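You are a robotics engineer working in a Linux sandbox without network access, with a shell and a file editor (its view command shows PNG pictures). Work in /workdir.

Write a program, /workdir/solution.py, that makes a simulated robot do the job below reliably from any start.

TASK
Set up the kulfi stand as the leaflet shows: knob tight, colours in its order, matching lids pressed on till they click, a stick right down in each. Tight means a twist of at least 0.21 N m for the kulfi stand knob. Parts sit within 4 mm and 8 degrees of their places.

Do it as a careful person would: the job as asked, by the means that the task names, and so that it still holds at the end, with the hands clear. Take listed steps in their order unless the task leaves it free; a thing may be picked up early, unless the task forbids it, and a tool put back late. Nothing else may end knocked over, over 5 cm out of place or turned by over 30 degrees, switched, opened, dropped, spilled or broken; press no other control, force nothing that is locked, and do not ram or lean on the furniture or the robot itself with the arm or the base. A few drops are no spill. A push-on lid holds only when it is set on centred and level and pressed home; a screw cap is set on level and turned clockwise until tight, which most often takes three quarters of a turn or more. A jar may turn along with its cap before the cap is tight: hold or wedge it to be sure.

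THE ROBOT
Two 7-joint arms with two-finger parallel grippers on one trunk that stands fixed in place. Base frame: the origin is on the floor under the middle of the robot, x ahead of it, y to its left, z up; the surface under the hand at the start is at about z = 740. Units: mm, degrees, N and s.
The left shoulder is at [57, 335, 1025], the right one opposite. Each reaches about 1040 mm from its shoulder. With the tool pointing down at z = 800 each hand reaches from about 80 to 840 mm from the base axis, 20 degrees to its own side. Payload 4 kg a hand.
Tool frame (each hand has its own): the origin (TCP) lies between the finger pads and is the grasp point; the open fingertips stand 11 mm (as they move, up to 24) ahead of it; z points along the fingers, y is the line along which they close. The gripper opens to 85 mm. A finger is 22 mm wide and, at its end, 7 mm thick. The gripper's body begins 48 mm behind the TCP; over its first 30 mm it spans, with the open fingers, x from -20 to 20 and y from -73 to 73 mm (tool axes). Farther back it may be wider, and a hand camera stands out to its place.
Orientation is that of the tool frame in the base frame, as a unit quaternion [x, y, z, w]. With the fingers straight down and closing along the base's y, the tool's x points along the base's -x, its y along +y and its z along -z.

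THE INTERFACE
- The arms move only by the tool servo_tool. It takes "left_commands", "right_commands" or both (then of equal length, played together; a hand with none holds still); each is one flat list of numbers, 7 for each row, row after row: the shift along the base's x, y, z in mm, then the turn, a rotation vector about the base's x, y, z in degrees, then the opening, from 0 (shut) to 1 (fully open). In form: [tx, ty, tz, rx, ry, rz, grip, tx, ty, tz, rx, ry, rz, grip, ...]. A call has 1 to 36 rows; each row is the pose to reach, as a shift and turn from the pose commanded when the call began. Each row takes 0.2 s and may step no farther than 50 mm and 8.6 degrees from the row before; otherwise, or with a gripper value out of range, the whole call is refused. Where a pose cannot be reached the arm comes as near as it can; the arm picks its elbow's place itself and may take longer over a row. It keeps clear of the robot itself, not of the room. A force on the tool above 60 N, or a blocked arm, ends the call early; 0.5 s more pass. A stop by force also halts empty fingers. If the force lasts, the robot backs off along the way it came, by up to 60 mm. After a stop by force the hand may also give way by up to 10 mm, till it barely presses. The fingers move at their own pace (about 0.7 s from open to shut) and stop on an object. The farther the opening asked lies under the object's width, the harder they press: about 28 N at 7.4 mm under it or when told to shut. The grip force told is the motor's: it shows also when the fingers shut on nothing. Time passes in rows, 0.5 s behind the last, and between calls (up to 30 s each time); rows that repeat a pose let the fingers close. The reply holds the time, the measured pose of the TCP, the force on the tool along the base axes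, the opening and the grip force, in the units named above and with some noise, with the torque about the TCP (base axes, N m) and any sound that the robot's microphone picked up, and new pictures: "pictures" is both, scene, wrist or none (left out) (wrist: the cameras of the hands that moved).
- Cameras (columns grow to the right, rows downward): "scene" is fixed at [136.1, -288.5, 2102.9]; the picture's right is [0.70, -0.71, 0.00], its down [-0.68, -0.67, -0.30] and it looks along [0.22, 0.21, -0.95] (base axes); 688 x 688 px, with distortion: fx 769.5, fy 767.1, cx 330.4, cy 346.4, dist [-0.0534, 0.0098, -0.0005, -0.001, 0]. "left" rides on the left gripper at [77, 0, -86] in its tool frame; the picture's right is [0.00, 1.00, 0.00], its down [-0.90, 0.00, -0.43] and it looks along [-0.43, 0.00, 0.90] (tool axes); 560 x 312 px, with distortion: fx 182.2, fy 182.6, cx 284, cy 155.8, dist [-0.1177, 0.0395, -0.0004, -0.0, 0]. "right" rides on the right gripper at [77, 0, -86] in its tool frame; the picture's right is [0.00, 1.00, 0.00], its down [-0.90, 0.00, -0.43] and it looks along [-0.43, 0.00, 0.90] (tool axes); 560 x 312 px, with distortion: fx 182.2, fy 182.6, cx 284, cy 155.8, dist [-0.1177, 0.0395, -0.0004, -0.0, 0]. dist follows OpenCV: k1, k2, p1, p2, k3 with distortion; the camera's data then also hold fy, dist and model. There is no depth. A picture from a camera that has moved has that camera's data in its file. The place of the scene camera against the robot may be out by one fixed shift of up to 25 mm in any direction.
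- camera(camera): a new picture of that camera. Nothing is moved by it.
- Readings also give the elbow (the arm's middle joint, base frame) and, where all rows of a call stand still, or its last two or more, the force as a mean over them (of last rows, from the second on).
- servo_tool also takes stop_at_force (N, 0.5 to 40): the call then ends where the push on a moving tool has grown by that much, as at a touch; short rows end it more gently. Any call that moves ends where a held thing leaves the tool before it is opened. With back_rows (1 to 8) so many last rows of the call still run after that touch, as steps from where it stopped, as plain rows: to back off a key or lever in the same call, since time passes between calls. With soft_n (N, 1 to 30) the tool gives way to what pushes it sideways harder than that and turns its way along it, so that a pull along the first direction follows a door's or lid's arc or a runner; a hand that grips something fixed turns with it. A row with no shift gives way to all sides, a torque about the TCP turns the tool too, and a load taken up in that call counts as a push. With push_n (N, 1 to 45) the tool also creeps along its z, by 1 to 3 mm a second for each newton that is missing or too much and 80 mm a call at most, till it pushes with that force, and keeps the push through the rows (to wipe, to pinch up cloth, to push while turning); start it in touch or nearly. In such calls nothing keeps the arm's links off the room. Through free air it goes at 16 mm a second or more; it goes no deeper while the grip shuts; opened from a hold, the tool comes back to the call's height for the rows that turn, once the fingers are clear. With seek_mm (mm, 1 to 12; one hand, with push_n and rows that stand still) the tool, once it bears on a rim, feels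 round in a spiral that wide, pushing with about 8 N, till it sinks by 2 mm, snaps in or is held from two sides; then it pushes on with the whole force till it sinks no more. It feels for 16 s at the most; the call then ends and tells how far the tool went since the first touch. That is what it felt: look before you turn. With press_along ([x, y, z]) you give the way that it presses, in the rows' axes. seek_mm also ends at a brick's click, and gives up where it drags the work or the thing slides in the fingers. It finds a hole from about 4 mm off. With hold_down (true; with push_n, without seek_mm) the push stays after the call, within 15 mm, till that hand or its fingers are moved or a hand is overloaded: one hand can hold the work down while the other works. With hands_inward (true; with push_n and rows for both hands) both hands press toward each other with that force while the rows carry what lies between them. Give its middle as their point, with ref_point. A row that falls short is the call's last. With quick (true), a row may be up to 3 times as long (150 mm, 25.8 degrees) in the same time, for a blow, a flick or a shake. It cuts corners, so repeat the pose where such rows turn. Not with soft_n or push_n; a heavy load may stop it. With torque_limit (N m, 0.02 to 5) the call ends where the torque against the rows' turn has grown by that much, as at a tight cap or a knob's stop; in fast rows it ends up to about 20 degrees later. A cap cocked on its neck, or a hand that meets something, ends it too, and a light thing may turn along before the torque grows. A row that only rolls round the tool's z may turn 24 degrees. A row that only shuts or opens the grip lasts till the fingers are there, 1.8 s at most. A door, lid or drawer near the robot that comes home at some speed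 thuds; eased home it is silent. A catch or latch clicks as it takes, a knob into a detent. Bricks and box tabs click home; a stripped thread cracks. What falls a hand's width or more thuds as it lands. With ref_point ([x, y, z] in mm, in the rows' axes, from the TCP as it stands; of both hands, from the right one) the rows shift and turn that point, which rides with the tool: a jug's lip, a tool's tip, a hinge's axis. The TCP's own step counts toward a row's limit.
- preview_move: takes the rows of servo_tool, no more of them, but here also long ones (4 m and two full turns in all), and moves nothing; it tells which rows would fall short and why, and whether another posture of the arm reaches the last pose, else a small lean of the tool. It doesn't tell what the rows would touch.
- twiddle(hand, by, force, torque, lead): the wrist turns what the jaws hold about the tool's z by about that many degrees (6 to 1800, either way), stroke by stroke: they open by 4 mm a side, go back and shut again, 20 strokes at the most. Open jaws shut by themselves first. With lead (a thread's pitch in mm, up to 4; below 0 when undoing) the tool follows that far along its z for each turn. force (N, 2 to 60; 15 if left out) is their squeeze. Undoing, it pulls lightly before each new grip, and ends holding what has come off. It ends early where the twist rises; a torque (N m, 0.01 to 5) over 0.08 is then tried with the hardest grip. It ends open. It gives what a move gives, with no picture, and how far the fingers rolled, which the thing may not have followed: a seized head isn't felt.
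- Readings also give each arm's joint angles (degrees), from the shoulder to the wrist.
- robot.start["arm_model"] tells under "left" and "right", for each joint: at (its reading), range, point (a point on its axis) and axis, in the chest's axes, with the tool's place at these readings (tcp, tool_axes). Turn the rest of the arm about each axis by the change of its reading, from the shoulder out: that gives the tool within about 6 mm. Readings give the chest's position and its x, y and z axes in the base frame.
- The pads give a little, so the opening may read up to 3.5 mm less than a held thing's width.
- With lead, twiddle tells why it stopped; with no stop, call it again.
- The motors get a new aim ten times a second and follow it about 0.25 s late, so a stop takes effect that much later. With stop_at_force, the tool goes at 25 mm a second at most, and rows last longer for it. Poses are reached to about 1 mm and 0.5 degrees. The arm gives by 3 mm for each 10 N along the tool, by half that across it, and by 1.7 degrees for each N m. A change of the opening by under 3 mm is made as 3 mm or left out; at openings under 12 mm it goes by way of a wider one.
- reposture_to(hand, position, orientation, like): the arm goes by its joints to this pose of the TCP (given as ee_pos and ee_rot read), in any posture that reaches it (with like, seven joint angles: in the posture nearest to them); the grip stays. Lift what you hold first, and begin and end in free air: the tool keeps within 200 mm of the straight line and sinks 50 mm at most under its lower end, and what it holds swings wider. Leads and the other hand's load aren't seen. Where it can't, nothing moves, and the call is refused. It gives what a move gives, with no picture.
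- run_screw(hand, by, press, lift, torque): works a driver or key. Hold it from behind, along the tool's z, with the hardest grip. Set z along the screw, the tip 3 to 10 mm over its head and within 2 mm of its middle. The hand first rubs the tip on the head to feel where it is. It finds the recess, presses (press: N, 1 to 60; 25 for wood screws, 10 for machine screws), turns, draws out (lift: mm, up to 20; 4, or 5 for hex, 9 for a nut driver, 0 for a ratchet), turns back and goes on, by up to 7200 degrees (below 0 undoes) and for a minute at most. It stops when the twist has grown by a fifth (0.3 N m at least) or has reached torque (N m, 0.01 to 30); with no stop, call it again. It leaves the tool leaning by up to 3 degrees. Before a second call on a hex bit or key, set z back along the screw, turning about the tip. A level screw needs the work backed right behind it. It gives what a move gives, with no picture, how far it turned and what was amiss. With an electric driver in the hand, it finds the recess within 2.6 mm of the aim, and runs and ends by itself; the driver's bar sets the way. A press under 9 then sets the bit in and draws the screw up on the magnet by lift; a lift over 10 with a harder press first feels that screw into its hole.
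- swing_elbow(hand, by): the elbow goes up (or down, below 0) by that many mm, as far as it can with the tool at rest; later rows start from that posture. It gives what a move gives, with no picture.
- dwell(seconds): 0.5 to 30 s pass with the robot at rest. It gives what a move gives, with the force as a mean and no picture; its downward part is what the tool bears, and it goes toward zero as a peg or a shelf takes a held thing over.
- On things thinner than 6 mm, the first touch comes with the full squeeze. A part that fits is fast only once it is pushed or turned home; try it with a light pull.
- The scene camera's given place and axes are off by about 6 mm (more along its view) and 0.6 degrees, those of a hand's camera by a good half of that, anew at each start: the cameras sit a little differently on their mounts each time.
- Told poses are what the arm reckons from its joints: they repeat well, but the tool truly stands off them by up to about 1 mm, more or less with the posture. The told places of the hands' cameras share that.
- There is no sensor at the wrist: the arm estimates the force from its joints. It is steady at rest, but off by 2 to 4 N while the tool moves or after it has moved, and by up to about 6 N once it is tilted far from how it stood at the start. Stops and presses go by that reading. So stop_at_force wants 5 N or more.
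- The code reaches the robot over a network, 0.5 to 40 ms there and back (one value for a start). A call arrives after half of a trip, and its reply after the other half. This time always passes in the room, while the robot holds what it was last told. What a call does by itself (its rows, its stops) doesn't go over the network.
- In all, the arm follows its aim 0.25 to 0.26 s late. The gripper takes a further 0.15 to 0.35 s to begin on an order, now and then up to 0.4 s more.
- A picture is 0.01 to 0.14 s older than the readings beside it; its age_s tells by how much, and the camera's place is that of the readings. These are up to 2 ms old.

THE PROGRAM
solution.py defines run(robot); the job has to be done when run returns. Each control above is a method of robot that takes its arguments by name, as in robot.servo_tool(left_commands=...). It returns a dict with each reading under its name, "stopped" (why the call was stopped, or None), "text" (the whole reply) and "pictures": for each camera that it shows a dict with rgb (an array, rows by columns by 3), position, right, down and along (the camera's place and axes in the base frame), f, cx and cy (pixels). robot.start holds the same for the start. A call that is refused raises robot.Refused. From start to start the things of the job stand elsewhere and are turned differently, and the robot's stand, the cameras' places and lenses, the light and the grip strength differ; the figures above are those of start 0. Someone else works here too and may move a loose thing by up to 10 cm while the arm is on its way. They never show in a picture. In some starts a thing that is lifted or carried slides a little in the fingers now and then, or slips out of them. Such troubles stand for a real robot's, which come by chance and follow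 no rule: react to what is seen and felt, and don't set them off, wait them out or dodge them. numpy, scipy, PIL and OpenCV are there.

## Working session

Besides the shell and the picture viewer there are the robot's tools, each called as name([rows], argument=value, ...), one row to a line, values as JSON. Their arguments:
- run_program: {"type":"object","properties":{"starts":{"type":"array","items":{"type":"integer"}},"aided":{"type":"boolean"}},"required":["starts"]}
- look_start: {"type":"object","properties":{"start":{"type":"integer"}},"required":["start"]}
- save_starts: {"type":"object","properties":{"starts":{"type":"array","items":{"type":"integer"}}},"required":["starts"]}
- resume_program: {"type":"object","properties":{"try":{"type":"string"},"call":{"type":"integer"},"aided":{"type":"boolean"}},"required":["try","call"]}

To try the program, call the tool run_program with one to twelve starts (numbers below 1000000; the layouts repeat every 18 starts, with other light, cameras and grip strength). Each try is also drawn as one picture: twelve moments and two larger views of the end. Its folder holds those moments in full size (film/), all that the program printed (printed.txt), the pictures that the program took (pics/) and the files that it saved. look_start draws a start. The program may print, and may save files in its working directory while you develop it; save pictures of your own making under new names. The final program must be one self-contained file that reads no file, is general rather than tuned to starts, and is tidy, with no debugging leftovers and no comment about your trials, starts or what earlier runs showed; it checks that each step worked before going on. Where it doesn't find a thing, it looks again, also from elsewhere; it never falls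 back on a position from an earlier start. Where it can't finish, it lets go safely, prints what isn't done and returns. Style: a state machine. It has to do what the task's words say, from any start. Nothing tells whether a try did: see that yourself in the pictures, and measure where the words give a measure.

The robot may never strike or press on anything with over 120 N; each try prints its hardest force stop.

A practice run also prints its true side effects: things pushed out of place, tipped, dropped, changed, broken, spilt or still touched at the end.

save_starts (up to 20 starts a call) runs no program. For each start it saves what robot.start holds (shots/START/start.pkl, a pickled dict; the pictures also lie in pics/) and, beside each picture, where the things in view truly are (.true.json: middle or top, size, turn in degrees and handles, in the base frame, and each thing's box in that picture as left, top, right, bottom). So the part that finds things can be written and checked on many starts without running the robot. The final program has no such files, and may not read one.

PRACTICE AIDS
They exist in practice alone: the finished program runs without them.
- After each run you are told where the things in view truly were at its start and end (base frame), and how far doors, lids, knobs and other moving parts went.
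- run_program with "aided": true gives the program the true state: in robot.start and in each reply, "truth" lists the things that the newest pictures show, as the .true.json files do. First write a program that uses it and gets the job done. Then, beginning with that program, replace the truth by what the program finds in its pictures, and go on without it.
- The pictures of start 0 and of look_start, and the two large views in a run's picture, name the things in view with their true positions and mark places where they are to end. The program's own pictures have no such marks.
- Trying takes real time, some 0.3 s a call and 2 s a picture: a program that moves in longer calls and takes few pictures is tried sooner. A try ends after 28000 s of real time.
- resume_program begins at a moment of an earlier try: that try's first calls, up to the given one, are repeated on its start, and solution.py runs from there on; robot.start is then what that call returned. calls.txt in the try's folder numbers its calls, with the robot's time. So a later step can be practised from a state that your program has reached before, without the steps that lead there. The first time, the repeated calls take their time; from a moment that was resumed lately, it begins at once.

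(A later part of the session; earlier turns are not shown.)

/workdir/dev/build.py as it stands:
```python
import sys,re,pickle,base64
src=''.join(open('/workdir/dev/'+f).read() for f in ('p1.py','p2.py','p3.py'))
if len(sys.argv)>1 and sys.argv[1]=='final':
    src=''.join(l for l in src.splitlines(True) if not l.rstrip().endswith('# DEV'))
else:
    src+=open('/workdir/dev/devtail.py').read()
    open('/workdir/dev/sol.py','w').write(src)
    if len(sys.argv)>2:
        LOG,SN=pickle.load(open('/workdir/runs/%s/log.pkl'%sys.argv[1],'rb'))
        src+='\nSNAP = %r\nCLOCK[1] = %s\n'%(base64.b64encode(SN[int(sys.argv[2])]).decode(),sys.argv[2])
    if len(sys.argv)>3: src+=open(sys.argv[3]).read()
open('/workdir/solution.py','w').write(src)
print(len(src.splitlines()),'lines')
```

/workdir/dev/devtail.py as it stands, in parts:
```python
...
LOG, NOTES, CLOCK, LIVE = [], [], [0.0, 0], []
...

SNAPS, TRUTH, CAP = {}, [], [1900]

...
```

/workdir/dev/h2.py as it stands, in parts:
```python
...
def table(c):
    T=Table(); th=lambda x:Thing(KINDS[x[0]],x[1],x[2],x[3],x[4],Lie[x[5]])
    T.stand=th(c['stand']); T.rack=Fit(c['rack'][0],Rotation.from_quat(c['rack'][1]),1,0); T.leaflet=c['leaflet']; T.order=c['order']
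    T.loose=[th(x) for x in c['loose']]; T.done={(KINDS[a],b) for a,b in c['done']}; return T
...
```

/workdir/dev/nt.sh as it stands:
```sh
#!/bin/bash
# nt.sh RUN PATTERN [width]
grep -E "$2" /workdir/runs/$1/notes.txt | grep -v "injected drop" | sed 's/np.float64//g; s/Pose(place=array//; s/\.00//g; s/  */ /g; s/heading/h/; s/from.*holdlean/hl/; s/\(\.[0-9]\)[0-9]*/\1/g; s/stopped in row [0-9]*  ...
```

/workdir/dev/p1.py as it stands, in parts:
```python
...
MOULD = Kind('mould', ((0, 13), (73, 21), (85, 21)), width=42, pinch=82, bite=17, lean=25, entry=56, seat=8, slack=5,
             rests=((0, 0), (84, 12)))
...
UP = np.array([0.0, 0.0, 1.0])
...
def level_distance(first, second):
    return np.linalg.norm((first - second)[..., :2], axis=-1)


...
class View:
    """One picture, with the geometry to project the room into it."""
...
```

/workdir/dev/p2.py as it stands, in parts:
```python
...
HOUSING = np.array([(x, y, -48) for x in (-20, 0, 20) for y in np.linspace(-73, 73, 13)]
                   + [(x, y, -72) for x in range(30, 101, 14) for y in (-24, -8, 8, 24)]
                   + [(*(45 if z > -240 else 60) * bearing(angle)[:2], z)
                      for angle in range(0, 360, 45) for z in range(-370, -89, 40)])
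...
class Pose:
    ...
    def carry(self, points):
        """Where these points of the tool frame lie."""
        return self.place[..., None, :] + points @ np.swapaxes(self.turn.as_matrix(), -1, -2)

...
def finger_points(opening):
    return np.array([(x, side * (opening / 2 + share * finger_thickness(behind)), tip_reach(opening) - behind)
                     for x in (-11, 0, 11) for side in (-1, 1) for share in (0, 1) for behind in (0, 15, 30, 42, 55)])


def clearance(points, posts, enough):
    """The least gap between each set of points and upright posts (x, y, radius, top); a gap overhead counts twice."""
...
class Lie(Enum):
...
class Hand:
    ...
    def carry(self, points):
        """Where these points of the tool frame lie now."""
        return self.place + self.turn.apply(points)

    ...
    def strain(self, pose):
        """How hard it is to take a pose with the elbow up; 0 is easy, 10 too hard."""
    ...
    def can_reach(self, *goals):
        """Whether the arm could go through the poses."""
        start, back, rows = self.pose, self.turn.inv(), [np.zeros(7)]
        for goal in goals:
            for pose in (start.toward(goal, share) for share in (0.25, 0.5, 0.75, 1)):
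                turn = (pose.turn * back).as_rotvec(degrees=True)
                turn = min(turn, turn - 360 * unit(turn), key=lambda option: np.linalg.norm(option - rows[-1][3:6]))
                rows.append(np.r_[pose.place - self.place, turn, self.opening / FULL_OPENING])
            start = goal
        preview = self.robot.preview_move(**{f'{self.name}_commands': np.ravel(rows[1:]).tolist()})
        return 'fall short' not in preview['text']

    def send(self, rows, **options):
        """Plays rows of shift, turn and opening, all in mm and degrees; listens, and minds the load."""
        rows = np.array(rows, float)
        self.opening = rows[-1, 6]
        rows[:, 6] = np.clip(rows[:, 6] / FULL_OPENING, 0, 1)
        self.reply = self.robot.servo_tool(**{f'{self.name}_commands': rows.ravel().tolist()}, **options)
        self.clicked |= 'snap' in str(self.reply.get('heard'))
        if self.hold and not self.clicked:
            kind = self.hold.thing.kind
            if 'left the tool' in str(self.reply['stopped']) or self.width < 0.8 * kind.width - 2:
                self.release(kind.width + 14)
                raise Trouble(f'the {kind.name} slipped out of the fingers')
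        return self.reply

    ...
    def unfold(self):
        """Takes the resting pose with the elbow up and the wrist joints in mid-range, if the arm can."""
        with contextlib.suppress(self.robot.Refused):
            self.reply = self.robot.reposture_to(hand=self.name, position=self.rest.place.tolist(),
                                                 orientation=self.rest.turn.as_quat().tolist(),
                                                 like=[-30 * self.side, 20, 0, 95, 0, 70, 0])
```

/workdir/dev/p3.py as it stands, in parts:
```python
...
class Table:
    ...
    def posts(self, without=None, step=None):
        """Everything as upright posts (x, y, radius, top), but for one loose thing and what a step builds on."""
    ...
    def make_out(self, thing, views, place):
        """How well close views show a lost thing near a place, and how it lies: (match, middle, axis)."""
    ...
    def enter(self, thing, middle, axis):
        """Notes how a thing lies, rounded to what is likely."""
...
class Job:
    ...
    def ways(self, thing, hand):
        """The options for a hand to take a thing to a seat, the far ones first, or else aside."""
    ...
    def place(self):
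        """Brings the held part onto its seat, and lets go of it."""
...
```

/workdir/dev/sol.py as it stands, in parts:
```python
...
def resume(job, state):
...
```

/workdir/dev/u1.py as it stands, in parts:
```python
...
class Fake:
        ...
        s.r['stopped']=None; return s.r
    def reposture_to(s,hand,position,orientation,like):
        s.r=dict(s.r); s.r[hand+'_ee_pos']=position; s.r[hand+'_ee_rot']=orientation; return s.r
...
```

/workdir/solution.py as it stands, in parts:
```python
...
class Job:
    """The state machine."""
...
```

View /workdir/runs/032_start89/film.png

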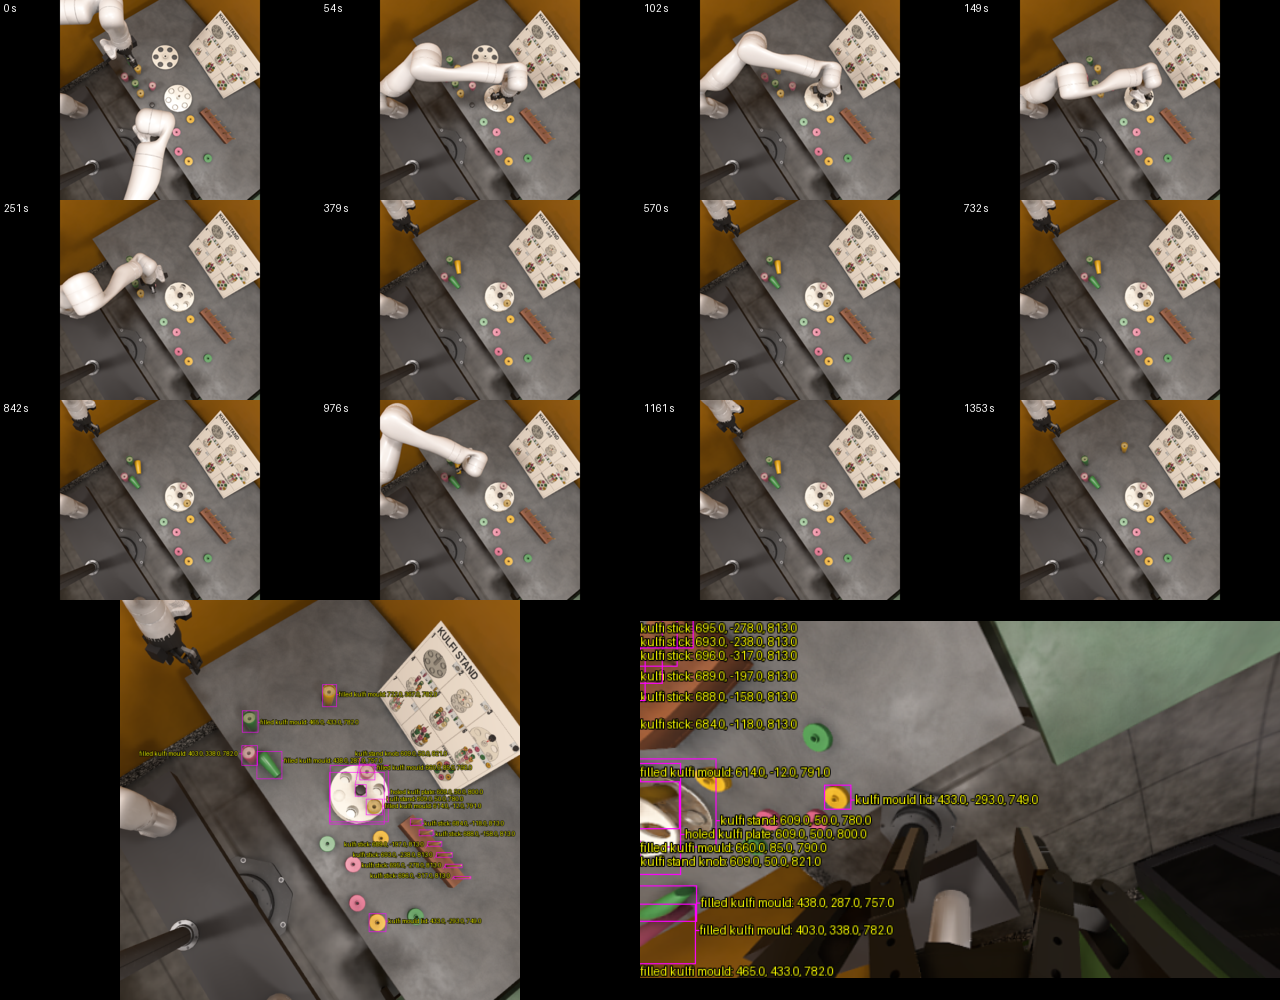

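```bash
cd /workdir/dev; sed -i 's/^SNAPS, TRUTH, CAP = {}, \[\], \[1900\]/SNAPS, TRUTH, CAP = {}, [], [1900]/' devtail.py; python build.py; cat >> ../solution.py <<'E'

CAP[0] = 1150
_complete = Job.complete
def complete(self):
    state = _complete(self)
    self.seen = getattr(self, 'seen', 0) + any('PRINT' in n and 'knob' in n and 'tight' not in n for n in NOTES)
    if self.seen and len(self.table.done) >= 2: raise TimeoutError
    return state
Job.complete = complete
E
```

```text
2107 lines
```

run_program(starts=[89,91,90,83,88], aided=true)

```text
start 89: the program ran to its end; ended at 893 s after 602 calls; force stops 0; side effects: none; picture: runs/033_start89/film.png
truly, at the start (base frame, mm): kulfi stand middle [607.0, 52.0, 780.0], turned -83.0 degrees; holed kulfi plate middle [704.0, 328.0, 748.0], turned -36.0 degrees; filled kulfi mould middle [425.0, 195.0, 782.0], turned 9.0 degrees; kulfi stick middle [684.0, -118.0, 813.0], turned -87.0 degrees; filled kulfi mould middle [489.0, 413.0, 782.0], turned -58.0 degrees; kulfi stick middle [688.0, -158.0, 813.0], turned -87.0 degrees; filled kulfi mould middle [404.0, 337.0, 782.0], turned -61.0 degrees; kulfi stick middle [689.0, -197.0, 813.0], turned -87.0 degrees; filled kulfi mould middle [499.0, 336.0, 782.0], turned -102.0 degrees; kulfi stick middle [693.0, -238.0, 813.0], turned -87.0 degrees; filled kulfi mould middle [433.0, 265.0, 782.0], turned 17.0 degrees; kulfi stick middle [695.0, -278.0, 813.0], turned -87.0 degrees; filled kulfi mould middle [510.0, 194.0, 782.0], turned 126.0 degrees; kulfi stick middle [696.0, -317.0, 813.0], turned -87.0 degrees; kulfi stand knob middle [446.0, 107.0, 753.0], turned 147.0 degrees; kulfi mould lid middle [433.0, -293.0, 749.0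], turned -115.0 degrees
truly, at the end (base frame, mm): kulfi stand middle [611.0, 51.0, 780.0], turned -90.0 degrees; holed kulfi plate middle [611.0, 51.0, 800.0], turned -30.0 degrees; filled kulfi mould middle [611.0, -11.0, 790.0], turned 8.0 degrees; kulfi stick middle [666.0, 83.0, 829.0], turned -68.0 degrees; filled kulfi mould middle [558.0, 82.0, 790.0], turned -17.0 degrees; kulfi stick middle [610.0, 112.0, 829.0], turned -78.0 degrees; filled kulfi mould middle [558.0, 20.0, 790.0], turned -62.0 degrees; kulfi stick middle [665.0, 20.0, 829.0], turned -71.0 degrees; filled kulfi mould middle [611.0, 112.0, 790.0], turned -142.0 degrees; kulfi stick middle [558.0, 82.0, 829.0], turned -88.0 degrees; filled kulfi mould middle [666.0, 20.0, 790.0], turned 9.0 degrees; kulfi stick middle [611.0, -11.0, 829.0], turned -90.0 degrees; filled kulfi mould middle [665.0, 82.0, 790.0], turned 136.0 degrees; kulfi stick middle [558.0, 20.0, 829.0], turned -86.0 degrees; kulfi stand knob middle [611.0, 51.0, 821.0], turned 109.0 degrees; kulfi mould lid middle [611.0, -11.0, 833.0], turned 145.0 degrees
232 the knob is tight at 0.51 N m
381 FETCH: the mould slipped out of the fingers
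893 the kulfi stand is set up

start 91: the program ran to its end; ended at 397 s after 219 calls; force stops 0; side effects: none; picture: runs/033_start91/film.png
truly, at the start (base frame, mm): kulfi stand middle [576.0, 39.0, 780.0], turned -95.0 degrees; holed kulfi plate middle [674.0, 365.0, 748.0], turned 9.0 degrees; filled kulfi mould middle [487.0, 317.0, 782.0], turned -163.0 degrees; kulfi stick middle [720.0, -71.0, 813.0], turned -76.0 degrees; filled kulfi mould middle [779.0, 57.0, 782.0], turned -166.0 degrees; kulfi stick middle [732.0, -110.0, 813.0], turned -76.0 degrees; filled kulfi mould middle [420.0, 312.0, 782.0], turned -169.0 degrees; kulfi stick middle [740.0, -149.0, 813.0], turned -76.0 degrees; filled kulfi mould middle [440.0, 404.0, 782.0], turned -18.0 degrees; kulfi stick middle [752.0, -187.0, 813.0], turned -76.0 degrees; filled kulfi mould middle [521.0, 201.0, 782.0], turned -128.0 degrees; kulfi stick middle [761.0, -226.0, 813.0], turned -76.0 degrees; filled kulfi mould middle [434.0, 164.0, 782.0], turned -3.0 degrees; kulfi stick middle [770.0, -265.0, 813.0], turned -76.0 degrees; kulfi stand knob middle [408.0, -47.0, 753.0], turned -126.0 degrees; kulfi mould lid middle [448.0, -268.0, 749.0], turned -164.0 degrees
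truly, at the end (base frame, mm): kulfi stand middle [581.0, 39.0, 780.0], turned -105.0 degrees; holed kulfi plate middle [581.0, 38.0, 800.0], turned 15.0 degrees; filled kulfi mould middle [487.0, 317.0, 782.0], turned -163.0 degrees; kulfi stick middle [720.0, -71.0, 813.0], turned -76.0 degrees; filled kulfi mould middle [779.0, 57.0, 782.0], turned -166.0 degrees; kulfi stick middle [732.0, -110.0, 813.0], turned -76.0 degrees; filled kulfi mould middle [420.0, 312.0, 782.0], turned -169.0 degrees; kulfi stick middle [740.0, -149.0, 813.0], turned -76.0 degrees; filled kulfi mould middle [440.0, 404.0, 782.0], turned -18.0 degrees; kulfi stick middle [752.0, -187.0, 813.0], turned -76.0 degrees; filled kulfi mould middle [521.0, 201.0, 782.0], turned -128.0 degrees; kulfi stick middle [761.0, -226.0, 813.0], turned -76.0 degrees; filled kulfi mould middle [434.0, 164.0, 782.0], turned -3.0 degrees; kulfi stick middle [770.0, -265.0, 813.0], turned -76.0 degrees; kulfi stand knob middle [581.0, 39.0, 821.0], turned -166.0 degrees; kulfi mould lid middle [448.0, -268.0, 749.0], turned -164.0 degrees
139 FETCH: the knob is not where it was
395 the knob is tight at 0.49 N m
~~~~~^^
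  File "solution.py", line 2114, in complete
    if self.seen and len(self.table.done) >= 2: raise TimeoutError
                                                ^^^^^^^^^^^^^^^^^^
TimeoutError

start 90: the program ran to its end; ended at 808 s after 545 calls; force stops 0; side effects: none; picture: runs/033_start90/film.png
truly, at the start (base frame, mm): kulfi stand middle [540.0, -43.0, 780.0], turned -93.0 degrees; holed kulfi plate middle [541.0, 195.0, 748.0], turned -96.0 degrees; filled kulfi mould middle [353.0, 32.0, 782.0], turned 2.0 degrees; kulfi stick middle [679.0, -265.0, 813.0], turned -118.0 degrees; filled kulfi mould middle [452.0, 352.0, 782.0], turned 150.0 degrees; kulfi stick middle [662.0, -302.0, 813.0], turned -118.0 degrees; filled kulfi mould middle [279.0, 263.0, 782.0], turned 107.0 degrees; kulfi stick middle [642.0, -336.0, 813.0], turned -118.0 degrees; filled kulfi mould middle [352.0, 270.0, 782.0], turned 136.0 degrees; kulfi stick middle [624.0, -373.0, 813.0], turned -118.0 degrees; filled kulfi mould middle [320.0, 168.0, 782.0], turned 44.0 degrees; kulfi stick middle [605.0, -408.0, 813.0], turned -118.0 degrees; filled kulfi mould middle [395.0, 139.0, 782.0], turned 69.0 degrees; kulfi stick middle [585.0, -442.0, 813.0], turned -118.0 degrees; kulfi stand knob middle [391.0, -119.0, 753.0], turned -119.0 degrees; kulfi mould lid middle [343.0, -427.0, 749.0], turned -40.0 degrees
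truly, at the end (base frame, mm): kulfi stand middle [543.0, -48.0, 780.0], turned -101.0 degrees; holed kulfi plate middle [544.0, -48.0, 800.0], turned -101.0 degrees; filled kulfi mould middle [532.0, -109.0, 790.0], turned 3.0 degrees; kulfi stick middle [601.0, -28.0, 829.0], turned -115.0 degrees; filled kulfi mould middle [497.0, -8.0, 790.0], turned 149.0 degrees; kulfi stick middle [554.0, 13.0, 829.0], turned -118.0 degrees; filled kulfi mould middle [486.0, -69.0, 790.0], turned 53.0 degrees; kulfi stick middle [590.0, -89.0, 829.0], turned -121.0 degrees; filled kulfi mould middle [555.0, 13.0, 790.0], turned 152.0 degrees; kulfi stick middle [497.0, -8.0, 829.0], turned -121.0 degrees; filled kulfi mould middle [591.0, -89.0, 790.0], turned -17.0 degrees; kulfi stick middle [532.0, -109.0, 829.0], turned -122.0 degrees; filled kulfi mould middle [602.0, -28.0, 790.0], turned 51.0 degrees; kulfi stick middle [485.0, -69.0, 829.0], turned -118.0 degrees; kulfi stand knob middle [543.0, -48.0, 821.0], turned -150.0 degrees; kulfi mould lid middle [532.0, -109.0, 833.0], turned -24.0 degrees
237 the knob is tight at 0.33 N m
808 the kulfi stand is set up

start 83: the program ran to its end; ended at 987 s after 652 calls; force stops 0; side effects: none; picture: runs/033_start83/film.png
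truly, at the start (base frame, mm): kulfi stand middle [570.0, 80.0, 780.0], turned -90.0 degrees; holed kulfi plate middle [679.0, 381.0, 748.0], turned -179.0 degrees; filled kulfi mould middle [411.0, 130.0, 782.0], turned 71.0 degrees; kulfi stick middle [669.0, -95.0, 813.0], turned -83.0 degrees; filled kulfi mould middle [514.0, 328.0, 782.0], turned -106.0 degrees; kulfi stick middle [675.0, -135.0, 813.0], turned -83.0 degrees; filled kulfi mould middle [378.0, 465.0, 782.0], turned 24.0 degrees; kulfi stick middle [678.0, -175.0, 813.0], turned -83.0 degrees; filled kulfi mould middle [443.0, 392.0, 782.0], turned -71.0 degrees; kulfi stick middle [685.0, -215.0, 813.0], turned -83.0 degrees; filled kulfi mould middle [328.0, 289.0, 782.0], turned -56.0 degrees; kulfi stick middle [689.0, -254.0, 813.0], turned -83.0 degrees; filled kulfi mould middle [528.0, 237.0, 782.0], turned -95.0 degrees; kulfi stick middle [692.0, -294.0, 813.0], turned -83.0 degrees; kulfi stand knob middle [413.0, 38.0, 753.0], turned 121.0 degrees; kulfi mould lid middle [396.0, -249.0, 749.0], turned -170.0 degrees
truly, at the end (base frame, mm): kulfi stand middle [572.0, 79.0, 780.0], turned -91.0 degrees; holed kulfi plate middle [572.0, 79.0, 800.0], turned -150.0 degrees; filled kulfi mould middle [572.0, 18.0, 790.0], turned 65.0 degrees; kulfi stick middle [626.0, 109.0, 829.0], turned -64.0 degrees; filled kulfi mould middle [626.0, 47.0, 790.0], turned -85.0 degrees; kulfi stick middle [572.0, 140.0, 829.0], turned -54.0 degrees; filled kulfi mould middle [519.0, 49.0, 790.0], turned -53.0 degrees; kulfi stick middle [625.0, 47.0, 829.0], turned -100.0 degrees; filled kulfi mould middle [573.0, 141.0, 790.0], turned -85.0 degrees; kulfi stick middle [518.0, 110.0, 829.0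], turned -84.0 degrees; filled kulfi mould middle [519.0, 110.0, 790.0], turned -55.0 degrees; kulfi stick middle [571.0, 18.0, 829.0], turned -84.0 degrees; filled kulfi mould middle [626.0, 110.0, 790.0], turned -96.0 degrees; kulfi stick middle [519.0, 49.0, 829.0], turned -55.0 degrees; kulfi stand knob middle [572.0, 79.0, 821.0], turned 89.0 degrees; kulfi mould lid middle [572.0, 18.0, 833.0], turned -76.0 degrees
236 the knob is tight at 0.47 N m
555 PLACE: the lid slipped out of the fingers
663 FETCH: the lid slipped out of the fingers
987 the kulfi stand is set up

start 88: the program ran to its end; ended at 1089 s after 691 calls; force stops 0; side effects: none; picture: runs/033_start88/film.png
truly, at the start (base frame, mm): kulfi stand middle [540.0, -13.0, 780.0], turned -101.0 degrees; holed kulfi plate middle [618.0, 217.0, 748.0], turned 180.0 degrees; filled kulfi mould middle [344.0, 108.0, 782.0], turned 15.0 degrees; kulfi stick middle [628.0, -205.0, 813.0], turned -102.0 degrees; filled kulfi mould middle [373.0, 38.0, 782.0], turned 47.0 degrees; kulfi stick middle [622.0, -245.0, 813.0], turned -102.0 degrees; filled kulfi mould middle [345.0, 214.0, 782.0], turned -133.0 degrees; kulfi stick middle [612.0, -284.0, 813.0], turned -102.0 degrees; filled kulfi mould middle [467.0, 275.0, 782.0], turned -168.0 degrees; kulfi stick middle [605.0, -324.0, 813.0], turned -102.0 degrees; filled kulfi mould middle [453.0, 175.0, 782.0], turned 42.0 degrees; kulfi stick middle [597.0, -363.0, 813.0], turned -102.0 degrees; filled kulfi mould middle [377.0, 342.0, 782.0], turned 73.0 degrees; kulfi stick middle [587.0, -401.0, 813.0], turned -102.0 degrees; kulfi stand knob middle [296.0, 22.0, 753.0], turned -160.0 degrees; kulfi mould lid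 middle [370.0, -277.0, 749.0], turned -177.0 degrees
truly, at the end (base frame, mm): kulfi stand middle [542.0, -13.0, 780.0], turned -104.0 degrees; holed kulfi plate middle [542.0, -13.0, 800.0], turned -164.0 degrees; filled kulfi mould middle [527.0, -74.0, 790.0], turned 32.0 degrees; kulfi stick middle [601.0, 4.0, 829.0], turned -105.0 degrees; filled kulfi mould middle [586.0, -56.0, 790.0], turned 49.0 degrees; kulfi stick middle [558.0, 47.0, 829.0], turned -97.0 degrees; kulfi stick middle [585.0, -56.0, 829.0], turned -102.0 degrees; filled kulfi mould middle [558.0, 47.0, 790.0], turned -168.0 degrees; kulfi stick middle [482.0, -29.0, 829.0], turned -49.0 degrees; filled kulfi mould middle [497.0, 30.0, 790.0], turned 43.0 degrees; kulfi stick middle [497.0, 30.0, 829.0], turned -102.0 degrees; filled kulfi mould middle [483.0, -29.0, 790.0], turned -1.0 degrees; kulfi stick middle [527.0, -74.0, 829.0], turned -102.0 degrees; kulfi stand knob middle [542.0, -13.0, 821.0], turned 166.0 degrees; kulfi mould lid middle [527.0, -74.0, 833.0], turned 145.0 degrees; kulfi mould lid middle [586.0, -56.0, 833.0], turned -126.0 degrees
223 the knob is tight at 0.45 N m
648 PLACE: the stick slipped out of the fingers
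939 PLACE: the stick does not go into its place
1089 the kulfi stand is set up
```

```bash
cd /workdir/dev; cat u2.py | head -50; d=../runs/032_start89; ls $d/pics/*.png | xargs -n1 basename | sed 's/.png//; s/_left/L/; s/_right/R/; s/_scene/S/' | awk '$1+0>150' | tr '\n' ' '; echo; sed -n 160,262p $d/calls.txt | sed 's/ s / /; s/servo_tool/sv/; s/preview_move/pv/; s/camera/cam/; s/reposture_to/rp/' | tr '\n' ';'
```

```text
import sys,sol,base64
from u1 import *
def load(run,t):
    LOG,SN=pickle.load(open('/workdir/runs/%s/log.pkl'%run,'rb'))
    calls=[int(l.split()[1][1:]) for l in open('/workdir/runs/%s/notes.txt'%run) if 'STATE FETCH' in l and float(l.split()[0])>=t]
    rob=Fake(0); rob.w=5.6; job=Job(rob); sol.SNAP=base64.b64encode(SN[calls[0]]).decode(); resume(job,None)
    for h in job.hands: rob.r.update({k:v for k,v in h.reply.items() if k.startswith(h.name)})
    return rob,job,calls[0]
for run,t in [('027_start59',1268),('027_start61',1015),('027_start61',1167),('027_start63',1288),('027_start64',1003),('027_start65',1590)]:
    rob,job,c=load(run,t); T=job.table
    things=[x for x in T.loose if x.lie is Lie.ASTRAY]; print(run,c,[(x.middle.round(),round(x.yaw),round(x.tilt)) for x in things])
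    t0=time.time(); o=job.plan(things); rob.w=5.6; print('  at',o.pose.place,'%.1fs'%(time.time()-t0))
    job.travel(o.pose.raised(30),19.6); job.grasp(o.thing,o.pose); job.draw_out(); job.lift()
    h=job.hand.hold
    print('  ',[n[11:].replace('cane ASTRAY','') for n in NOTES if 'plan' in n or 'draw' in n],'foot',h.foot); NOTES.clear()
151L 159L 162L 168L 171L 179L 182L 187L 193R 202S 204R 206R 210L 212L 216L 220L 223L 227L 231L 235L 248S 252R 254R 258L 260L 264L 268L 271L 274L 279L 283L 296S 300R 302R 306L 308L 311L 316L 319L 322L 326L 330L 343S 347R 349R 353L 355L 358L 363L 366L 369L 373L 377L 390S 394R 396R 400L 402L 405L 410L 413L 416L 420L 424L 439S 443R 445R 449L 451L 454L 458L 461L 465L 469L 473L 488S 492R 494R 498L 500L 503L 507L 510L 514L 518L 522L 534S 538R 540R 544L 546L 549L 552L 555L 559L 564L 568L 582S 586R 588R 592L 594L 597L 601L 604L 607L 611L 616L 629S 633R 635R 639L 641L 644L 648L 651L 654L 658L 662L 676S 680R 682R 686L 688L 691L 695L 698L 701L 705L 709L 729S 733R 735R 739L 741L 744L 748L 751L 754L 757L 761L 
160 306.2 sv;161 306.2 cam;162 307.2 sv;163 309.9 sv;164 311.6 sv;165 313.5 sv;166 315.0 sv;167 319.6 sv;168 320.6 rp;169 320.6 cam;170 323.0 sv;171 323.0 cam;172 325.4 sv;173 325.4 cam;174 328.8 sv;175 329.6 rp;176 331.9 sv;177 331.9 cam;178 334.4 sv;179 334.5 cam;180 339.0 pv;181 342.3 sv;182 342.4 cam;183 342.4 pv;184 347.3 sv;185 348.6 sv;186 348.6 cam;187 348.7 pv;188 351.9 sv;189 351.9 cam;190 356.8 pv;191 359.7 sv;192 359.7 cam;193 359.8 pv;194 364.0 sv;195 365.3 sv;196 365.3 cam;197 365.4 pv;198 369.4 sv;199 372.5 sv;200 372.6 cam;201 377.7 sv;202 379.1 sv;203 380.4 rp;204 385.5 pv;205 388.0 sv;206 388.9 sv;207 391.5 sv;208 392.7 sv;209 394.1 sv;210 396.4 sv;211 397.1 rp;212 397.2 cam;213 398.2 sv;214 398.9 rp;215 401.1 sv;216 401.1 cam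;217 403.6 sv;218 403.7 cam;219 407.0 sv;220 408.1 rp;221 410.3 sv;222 410.3 cam;223 413.0 sv;224 413.0 cam;225 417.9 pv;226 422.1 sv;227 422.1 cam;228 422.2 pv;229 430.9 sv;230 432.2 sv;231 432.3 cam;232 432.3 pv;233 435.5 sv;234 435.5 cam;235 441.2 pv;236 443.7 sv;237 443.8 cam;238 443.8 pv;239 448.5 sv;240 449.8 sv;241 449.8 cam;242 449.9 pv;243 453.7 sv;244 457.0 sv;245 457.0 cam;246 462.6 sv;247 463.9 sv;248 468.5 rp;249 473.5 pv;250 476.1 sv;251 477.0 sv;252 479.9 sv;253 481.1 sv;254 482.4 sv;255 484.7 sv;256 485.5 rp;257 485.5 cam;258 486.5 sv;259 487.2 rp;260 489.8 sv;261 489.8 cam;262 491.9 sv;
```

```bash
cd /workdir/dev; cat u1.py | head -40; cat > w1.py <<'E'
import sys,sol,base64,json,glob
from u1 import *
def load(run,t,state='FETCH'):
    LOG,SN=pickle.load(open('/workdir/runs/%s/log.pkl'%run,'rb'))
    calls=[int(l.split()[1][1:]) for l in open('/workdir/runs/%s/notes.txt'%run) if 'STATE '+state in l and float(l.split()[0])>=t]
    rob=Fake(0); job=Job(rob); sol.SNAP=base64.b64encode(SN[calls[0]]).decode(); resume(job,None)
    for h in job.hands: rob.r.update({k:v for k,v in h.reply.items() if k.startswith(h.name)})
    return rob,job
def pview(job,run,n,opening=56):
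    f=glob.glob('/workdir/runs/%s/pics/%03d_*.png'%(run,n))[0]; p=json.load(open(f[:-4]+'.json')); p['rgb']=cv2.imread(f)[...,::-1]
    if 'scene' in f: return View(p,job.scene_camera)
    h=job.hands['left' in f]
    turn=Rotation.from_matrix(np.column_stack([p['right'],p['down'],p['along']]))*h.camera.axes.inv()
    return View(p,h.camera,np.array(p['position'])-turn.apply(h.camera.place),turn,opening)
def sheet(run,ns,out,cols=3,scale=1.0):
    ims=[]
    for n in ns:
        im=cv2.imread(glob.glob('/workdir/runs/%s/pics/%03d_*.png'%(run,n))[0]); im=cv2.resize(im,(560,312)); cv2.putText(im,str(n),(4,16),0,0.55,(255,255,0),2); ims.append(im)
    while len(ims)%cols: ims.append(0*ims[0])
    cv2.imwrite(out,cv2.resize(np.vstack([np.hstack(ims[i:i+cols]) for i in range(0,len(ims),cols)]),None,fx=scale,fy=scale,interpolation=cv2.INTER_AREA))
E
python - <<'E'
from w1 import *
sheet('032_start89',[216,220,223,227,231,235],'/tmp/a.png',3,0.8)
E
```

```text
import pickle,time
from sol import *
class Fake:
    class Refused(Exception): pass
    def __init__(s,k):
        s.start=pickle.load(open('/workdir/shots/%d/start.pkl'%k,'rb')); s.r=dict(s.start)
    def preview_move(s,**kw): return {'text':'ok'}
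    def servo_tool(s,**kw):
        for h in('left','right'):
            if h+'_commands' in kw:
                rows=np.array(kw[h+'_commands']).reshape(-1,7); assert len(rows)<=36
                prev=np.zeros(7)
                for row in rows:
                    assert np.linalg.norm(row[:3]-prev[:3])<=50.01
                    a=np.degrees((Rotation.from_rotvec(row[3:6],degrees=True)*Rotation.from_rotvec(prev[3:6],degrees=True).inv()).magnitude()); assert a<8.6 or (np.abs(row[3:5]).max()<1e-6 and a<24),a
                    prev=row
                s.r=dict(s.r); s.r[h+'_ee_pos']=np.add(s.r[h+'_ee_pos'],row[:3]); s.r[h+'_ee_rot']=(Rotation.from_rotvec(row[3:6],degrees=True)*Rotation.from_quat(s.r[h+'_ee_rot'])).as_quat()
                if row[6]>0: s.r[h+'_gripper_width']=row[6]*85
                else: s.r[h+'_gripper_width']=s.w
        s.r['stopped']=None; return s.r
    def reposture_to(s,hand,position,orientation,like):
        s.r=dict(s.r); s.r[hand+'_ee_pos']=position; s.r[hand+'_ee_rot']=orientation; return s.r
def mk():
    rob=Fake(0); job=Job(rob); job.unfold(); T=job.table
    T.stand=Thing(STAND,'light',np.array([540,-43,740.]),30); T.order=('pink','green','yellow')*2
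    T.rack=Fit(np.array([632,-354,780.]),yawed(62),1,0); T.leaflet=np.array([780,0,740.])+LEAFLET_FACE
    T.loose=[Thing(STICK,'cane',h) for h in T.rack_holes()]+[Thing(PLATE,'light',np.array([541,195,740.])),Thing(KNOB,'dark',np.array([391,-119,740.]))]
    T.loose+=[Thing(MOULD,c,np.array([*p,740.])) for c,p in zip(T.order,[(279,263),(452,352),(352,271),(395,140),(320,168),(353,32)])]
    T.loose+=[Thing(LID,c,np.array([*p,740.])) for c,p in zip(T.order,[(300,-280),(350,-200),(450,-170),(420,-350),(480,-260),(350,-400)])]
    return rob,job,T
def go(rob,job,things):
    t=time.time(); o=job.plan(things); t=time.time()-t; rob.w=o.thing.kind.width
    job.travel(o.pose.raised(30),o.thing.kind.width+14); assert job.grasp(o.thing,o.pose); job.draw_out(); job.lift()
    job.part,job.step=o.thing,o.step
    print([n[11:] for n in NOTES if 'plan' in n or 'lift' in n],'%.1fs'%t); NOTES.clear(); return o
if __name__=='__main__':
    rob,job,T=mk()
    while T.open_steps():
        k=T.open_steps()[0][0]; o=go(rob,job,[x for x in T.loose if x.kind is k]); h=job.hand
        p=job.easiest_pose(*job.seatings(h,h.hold,job.step,h.pose.heading)); job.travel(p); h.follow(p); h.release(h.hold.thing.kind.width+9)
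```

View /tmp/a.png

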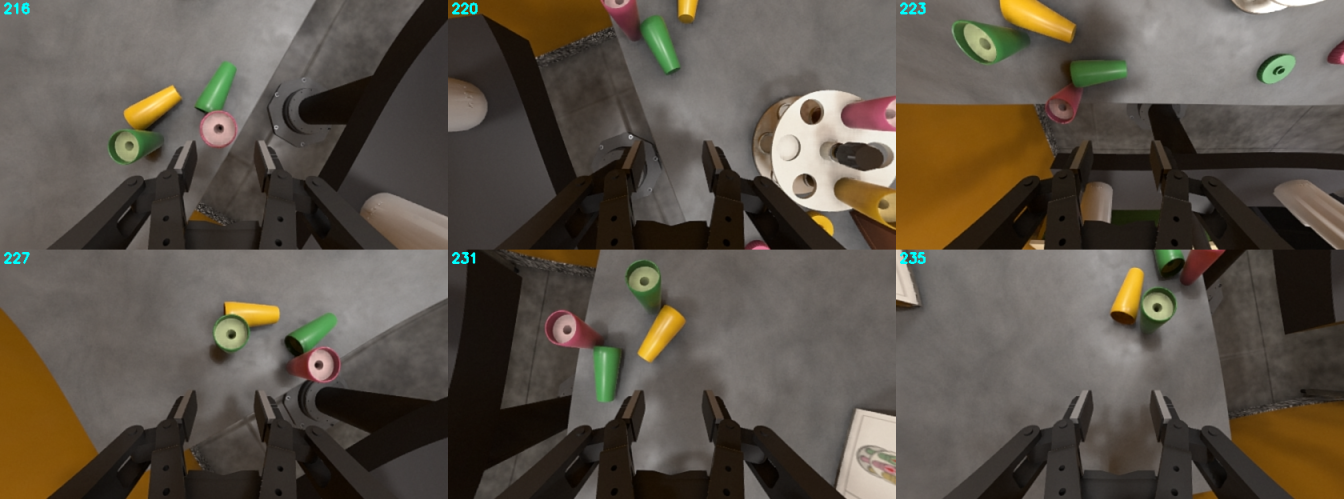

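```bash
cd /workdir/dev; cat > w2.py <<'E'
from w1 import *
def scene89():
    rob,job=load('033_start89',230); T=job.table; R='032_start89'
    T.stand.foot=np.array([609,50,740.]); T.stand.yaw=35
    for x in list(T.loose):
        if x.kind is MOULD and level_distance(x.foot,np.array([425,195,0]))<20: T.loose.remove(x); T.done.add((MOULD,2))
        elif x.kind is MOULD and level_distance(x.foot,np.array([510,194,0]))<20: T.loose.remove(x); T.done.add((MOULD,0))
    lost=[x for x in T.loose if x.kind is MOULD and min(level_distance(x.foot,np.array(p)) for p in ([433,265,0],[499,336,0]))<20]
    for x in lost: x.lie=Lie.LOST
    T.first_scene=T.scene=pview(job,R,202)
    for x in lost:
        ns=(216,220,223) if x.look=='green' else (227,231,235)
        f=T.make_out(x,[pview(job,R,n) for n in ns],x.foot+20*UP); T.enter(x,*f[1:]); print(x.look,f[0],x.middle,x.yaw,x.tilt)
    return rob,job,lost
if __name__=='__main__':
    rob,job,lost=scene89(); T=job.table
    print([(x.look,x.foot.round()) for x in T.loose if x.kind is MOULD])
    for x in lost:
        for h in job.hands:
            for o in sorted(job.ways(x,h),key=lambda o:o.cost)[:4]:
                p=o.pose; posts=T.posts(without=x)
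                print(x.look,h.name,'%.1f'%o.cost,p.place.round(),p.heading,p.lean,'fing gap %.1f hous %.1f strain %.1f'%(clearance(p.carry(finger_points(56)),posts,14),clearance(p.carry(HOUSING),posts,14),h.strain(p)))
E
python w2.py; for r in 033_start91 033_start88; do ./nt.sh $r "PRINT|FOUND|plan .*ASTRAY|locate knob|set down (knob|stick) left [1-9][0-9]" 150 | head -20; done
```

```text
green 0.9289774039636725 [438.46 286.96 758.6 ] 95.02077225614714 85.60061083841532
yellow 0.9126926884129742 [512.66 361.5  758.46] 64.12165072985341 85.34638497188557
[('pink', array([403., 337., 740.])), ('green', array([488., 412., 740.])), ('green', array([442., 245., 755.])), ('yellow', array([494., 323., 755.]))]
green right 44.8 [437. 323. 767.] 130.0 40 fing gap -5.8 hous 14.0 strain 6.8
green right 45.2 [437. 324. 767.] 130.0 35 fing gap -5.4 hous 14.0 strain 7.3
green right 45.5 [437. 323. 766.] 120.0 45 fing gap -11.7 hous 14.0 strain 0.6
green right 45.7 [436. 324. 768.] 120.0 30 fing gap -10.7 hous 14.0 strain 2.5
green left 28.5 [436. 325. 767.] -50.0 -10 fing gap -2.3 hous -1.4 strain 0.1
green left 29.9 [436. 325. 767.] -40.0 -15 fing gap 2.3 hous 5.3 strain 0.1
green left 30.1 [436. 325. 767.] 130.0 10 fing gap -2.3 hous -1.4 strain 2.1
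green left 30.9 [437. 325. 768.] -40.0 -20 fing gap 1.6 hous 9.2 strain 0.1
yellow right 47.4 [529. 393. 767.] 70.0 40 fing gap -13.1 hous -1.6 strain 1.3
yellow right 48.9 [529. 393. 766.] 80.0 45 fing gap -13.1 hous 10.7 strain 0.4
yellow right 49.7 [529. 393. 766.] 80.0 50 fing gap -13.0 hous 13.6 strain 1.1
yellow right 52.0 [529. 394. 767.] 70.0 35 fing gap -13.9 hous -6.3 strain 2.4
yellow left 24.5 [531. 397. 767.] 20.0 -10 fing gap 0.2 hous 3.5 strain 0.0
yellow left 25.8 [531. 397. 767.] 20.0 -15 fing gap -0.9 hous 8.4 strain 0.0
yellow left 26.9 [530. 397. 767.] 20.0 -5 fing gap 1.3 hous -1.3 strain 0.0
yellow left 27.0 [532. 398. 768.] 20.0 -20 fing gap -1.8 hous 13.4 strain 0.0
 81.0 #39 FOUND lid yellow READY match 1.0 middle [ 448.2 -267.9 745.5 ] yaw 0 tilt 0 TRUE [448.0, -268.0, 749.0] tilt 0 d [ 0.3 0. -3.5]
 119.9 #68 locate knob dark 8 match 0.1 sup 0.1 g 0.0 moved [0.1 1.7 0. ] at [ 359.3 -526.2 740. ]
 119.9 #68 locate knob dark 120 match 0.5 sup 0.2 g 0.0 moved [-20.7 73.9 0. ] at [ 338.3 -454.0 740. ]
 119.9 #68 locate knob dark 120 match 0.4 sup 0.2 g -0.0 moved [-0.0 49.5 0. ] at [ 359.0 -478.4 740. ]
 122.1 #70 locate knob dark 8 match 0.2 sup 0.2 g 0 moved [ -2.8 -16.3 0. ] at [ 356.3 -544.3 740. ]
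 122.1 #70 locate knob dark 160 match 0.7 sup 0.5 g -0.2 moved [ -14.8 -136.3 0. ] at [ 344.2 -664.3 740. ]
 124.3 #72 locate knob dark 8 match 0.1 sup 0.1 g -0.0 moved [-13.2 -4.7 0. ] at [ 330.9 -669.1 740. ]
 124.3 #72 locate knob dark 8 match 0.1 sup 0.1 g -0.0 moved [-13.2 -4.7 0. ] at [ 330.9 -669.1 740. ]
 125.7 #74 locate knob dark 8 match 0.0 sup 0 g 0 moved [-10. 1. 0.] at [ 334.2 -663.3 740. ]
 125.7 #74 locate knob dark 120 match 0.5 sup 0.2 g 0.0 moved [ 73.0 -25.9 0. ] at [ 417.3 -690.3 740. ]
 125.7 #74 locate knob dark 120 match 0.4 sup 0.2 g 0.0 moved [15.5 45.6 0. ] at [ 359.8 -618.7 740. ]
 137.0 #82 locate knob dark 8 match 0.3 sup 0.2 g 0 moved [ 2.0 -0.0 0. ] at [ 346.2 -664.4 740. ]
 137.0 #82 locate knob dark 120 match 0.6 sup 0.4 g -0.0 moved [12.7 -0.5 0. ] at [ 356.9 -664.8 740. ]
 137.0 #82 locate knob dark 120 match 0.4 sup 0.2 g 0.0 moved [-27.5 -0.0 0. ] at [ 316.7 -664.4 740. ]
 138.8 #84 locate knob dark 8 match 0.4 sup 0.2 g -0.0 moved [-2.6 -8.1 0. ] at [ 341.5 -672.5 740. ]
 138.8 #84 locate knob dark 160 match 0.6 sup 0.3 g -0.1 moved [14.0 -9.0 0. ] at [ 358.2 -673.4 740. ]
 138.8 #84 locate knob dark 160 match 0.4 sup 0.3 g 0.1 moved [145.8 -21.1 0. ] at [ 490.1 -685.5 740. ]
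 138.8 #84 PRINT FETCH: the knob is not where it was
 177.7 #109 FOUND lid yellow READY match 1.0 middle [ 447.8 -268.2 745.5 ] yaw 0 tilt 0 TRUE [448.0, -268.0, 749.0] tilt 0 d [-0.1 -0.2 -3.5]
 231.7 #143 FOUND knob dark READY match 0.5 middle [407.6 -47.4 753. ] yaw 0 tilt 0 TRUE [408.0, -47.0, 753.0] tilt 0 d [-0.4 -0.5 0. ]
 82.3 #50 locate knob dark 8 match 0.5 sup 0.6 g -0.1 moved [-2.5 0.7 0. ] at [293.4 21.7 740. ]
 83.6 #52 locate knob dark 8 match 0.7 sup 0.4 g -0.1 moved [ 0.6 -0.6 0. ] at [294.0 21.1 740. ]
 222.8 #117 PRINT the knob is tight at 0.4 N m
 648.3 #449 PRINT PLACE: the stick slipped out of the fingers
 689.6 #475 FOUND stick cane ASTRAY match 0.8 middle [472.5 -99.8 742.7 ] yaw -17.9 tilt 90 TRUE [472.0, -99.0, 743.0] tilt 90 d [ 0.5 -0.9 -0.3]
 788.8 #532 plan stick cane ASTRAY to ASIDE cost 5.6 left lean 15 h -10 hl -75
 855.7 #570 FOUND stick cane ASTRAY match 0.8 middle [641.3 242.2 742.7 ] yaw 99.9 tilt 90 TRUE [643.0, 242.0, 743.0] tilt 90 d [-1.7 0.3 -0.3]
 864.0 #574 plan stick cane ASTRAY to 3 cost -1.0 left lean 65 h -80 hl -25
 916.1 #592 set down stick left 54.8 err [ 0.4 -0.3] F [-1.3 1.6 2.3] True
 927.7 #604 set down stick left 54.1 err [-0.4 -0.2] F [ 1.5 2.4 -0.8] True
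 939.4 #616 set down stick left 53.9 err [0.7 0.0] F [-1. 1.5 0.2] True
 939.4 #616 PRINT PLACE: the stick does not go into its place
 991.2 #647 FOUND stick cane ASTRAY match 0.9 middle [640.9 258.1 742.7 ] yaw 100.8 tilt 90 TRUE [642.0, 258.0, 743.0] tilt 90 d [-1.1 0.1 -0.3]
 999.6 #651 plan stick cane ASTRAY to 3 cost 2.7 left lean 50 h -80 hl -40
1088.7 #691 PRINT the kulfi stand is set up
```

```bash
cd /workdir/dev; for s in 91 90 83 88; do d=../runs/032_start$s; echo $s: $(ls $d/pics/*scene.png | xargs -n1 basename | sed 's/_scene.png//' | sort -n | tr '\n' ' '); done; ls ../runs/032_start91/pics/*.png | xargs -n1 basename | sort -n | sed 's/.png//; s/_left/L/; s/_right/R/; s/_scene/S/' | awk '$1+0>240 && $1+0<720' | tr '\n' ' '
```

```text
91: 000 005 078 157 202 274 326 387 459 805 870 932
90: 000 005 074 154 236 308 350
83: 000 005 120
88: 000 005 120
242R 245R 248R 252R 255R 274S 276R 278R 282L 284L 290R 294R 297R 302R 305R 308R 326S 328R 330R 334L 336L 341R 345R 348R 352R 355R 358R 361R 366R 369R 387S 389R 391R 395L 397L 402R 406R 410R 413R 417R 420R 423R 426R 429R 433R 437R 440R 459S 461R 463R 467L 469L 474R 478R 481R 485R 488R 491R 494R 498R 501R 508L 510L 518L 521L 526L 529L 531L 538L 541L 608L 615L 618L 623L 627L 634L 637L 642L 645L 652L 655L 660L 663L 671L 674L 679L 682L 689L 692L 697L 702R 710R 713R 718R 
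```

```bash
cd /workdir/dev; python - <<'E'
from w1 import *
sheet('032_start91',[78,157,202,274,326,387,459,805,870],'/tmp/a.png',5,0.5)
import glob
ims=[]
for n in [5,78,157,202,274,326,387,459]:
    im=cv2.imread('/workdir/runs/032_start91/pics/%03d_scene.png'%n); im=cv2.resize(im,(344,344),interpolation=cv2.INTER_AREA); cv2.putText(im,str(n),(4,16),0,0.55,(255,255,0),2); ims.append(im)
cv2.imwrite('/tmp/a.png',np.vstack([np.hstack(ims[:4]),np.hstack(ims[4:])]))
E
./nt.sh 033_start91 "stock|rack|guesses|made out|check knob" 200 | head -32
```

```text
 55.6 #27 rack 0.6 [0. 0. 0.] 0
 55.6 #27 stock plate light [(1.0, [674.0, 365.0])]
 55.6 #27 stock mould pink [(0.7, [435.0, 164.0]), (0.7, [420.0, 312.0])]
 55.6 #27 stock mould green [(0.7, [782.0, 58.0]), (0.7, [522.0, 202.0])]
 55.6 #27 stock mould yellow [(0.9, [487.0, 318.0]), (0.6, [439.0, 404.0])]
 55.6 #27 stock lid pink [(0.8, [618.0, -218.0]), (0.7, [528.0, -215.0])]
 55.6 #27 stock lid green [(0.7, [591.0, -333.0]), (0.7, [478.0, -101.0])]
 55.6 #27 stock lid yellow [(0.9, [597.0, -120.0]), (0.4, [447.0, -270.0])]
 55.6 #27 stock knob dark [(0.5, [359.0, -528.0])]
 55.6 #27 guesses lid yellow last [ 447. -270. 746.] [(0.1, [592.0, -122.0, 757.0]), (0.1, [448.0, -266.0, 752.0]), (-0.1, [362.0, -553.0, 790.0]), (-0.1, [354.0, -599.0, 768.0]), (0.5, [447.0, -270.0
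 81.0 #39 made out 0.9 [ 448.2 -267.5 746.8] [-0.0 0.0 1. ]
 157.1 #97 rack 0.6 [ 0.1 -0.1 0. ] -0.1
 157.1 #97 guesses lid yellow last [ 448. -268. 746.] [(0.2, [593.0, -122.0, 757.0]), (0.1, [449.0, -265.0, 753.0]), (-0.0, [487.0, 317.0, 819.0]), (-0.1, [357.0, -582.0, 768.0]), (0.5, [448.0, -268.0
 177.7 #109 made out 0.9 [ 448.0 -268.0 748.6] [ 0.0 -0.1 0.9]
 177.7 #109 guesses knob dark last [ 344. -664. 753.] [(0.2, [408.0, -46.0, 753.0]), (-0.0, [588.0, -191.0, 756.0]), (-0.2, [724.0, -188.0, 780.0]), (-0.2, [705.0, -114.0, 781.0]), (1.0, [562.0, 157.0
 194.3 #119 made out 0.3 [ 426.9 -681.9 755.7 ] [-0.0 1. 0. ]
 194.3 #119 made out 0.3 [ 366.2 -674.4 756.4] [-0.6 0.8 0. ]
 211.6 #131 made out 0.3 [515.6 203.8 819.5] [ 1. -0.0 0. ]
 211.6 #131 made out 0.2 [612.8 114.7 763.7 ] [0.4 0.8 0. ]
 231.7 #143 made out 0.7 [407.6 -47.4 753. ] [0. 0. 1.]
 231.7 #143 made out 0.2 [337. -91.2 755.9] [0. 0. 1.]
```

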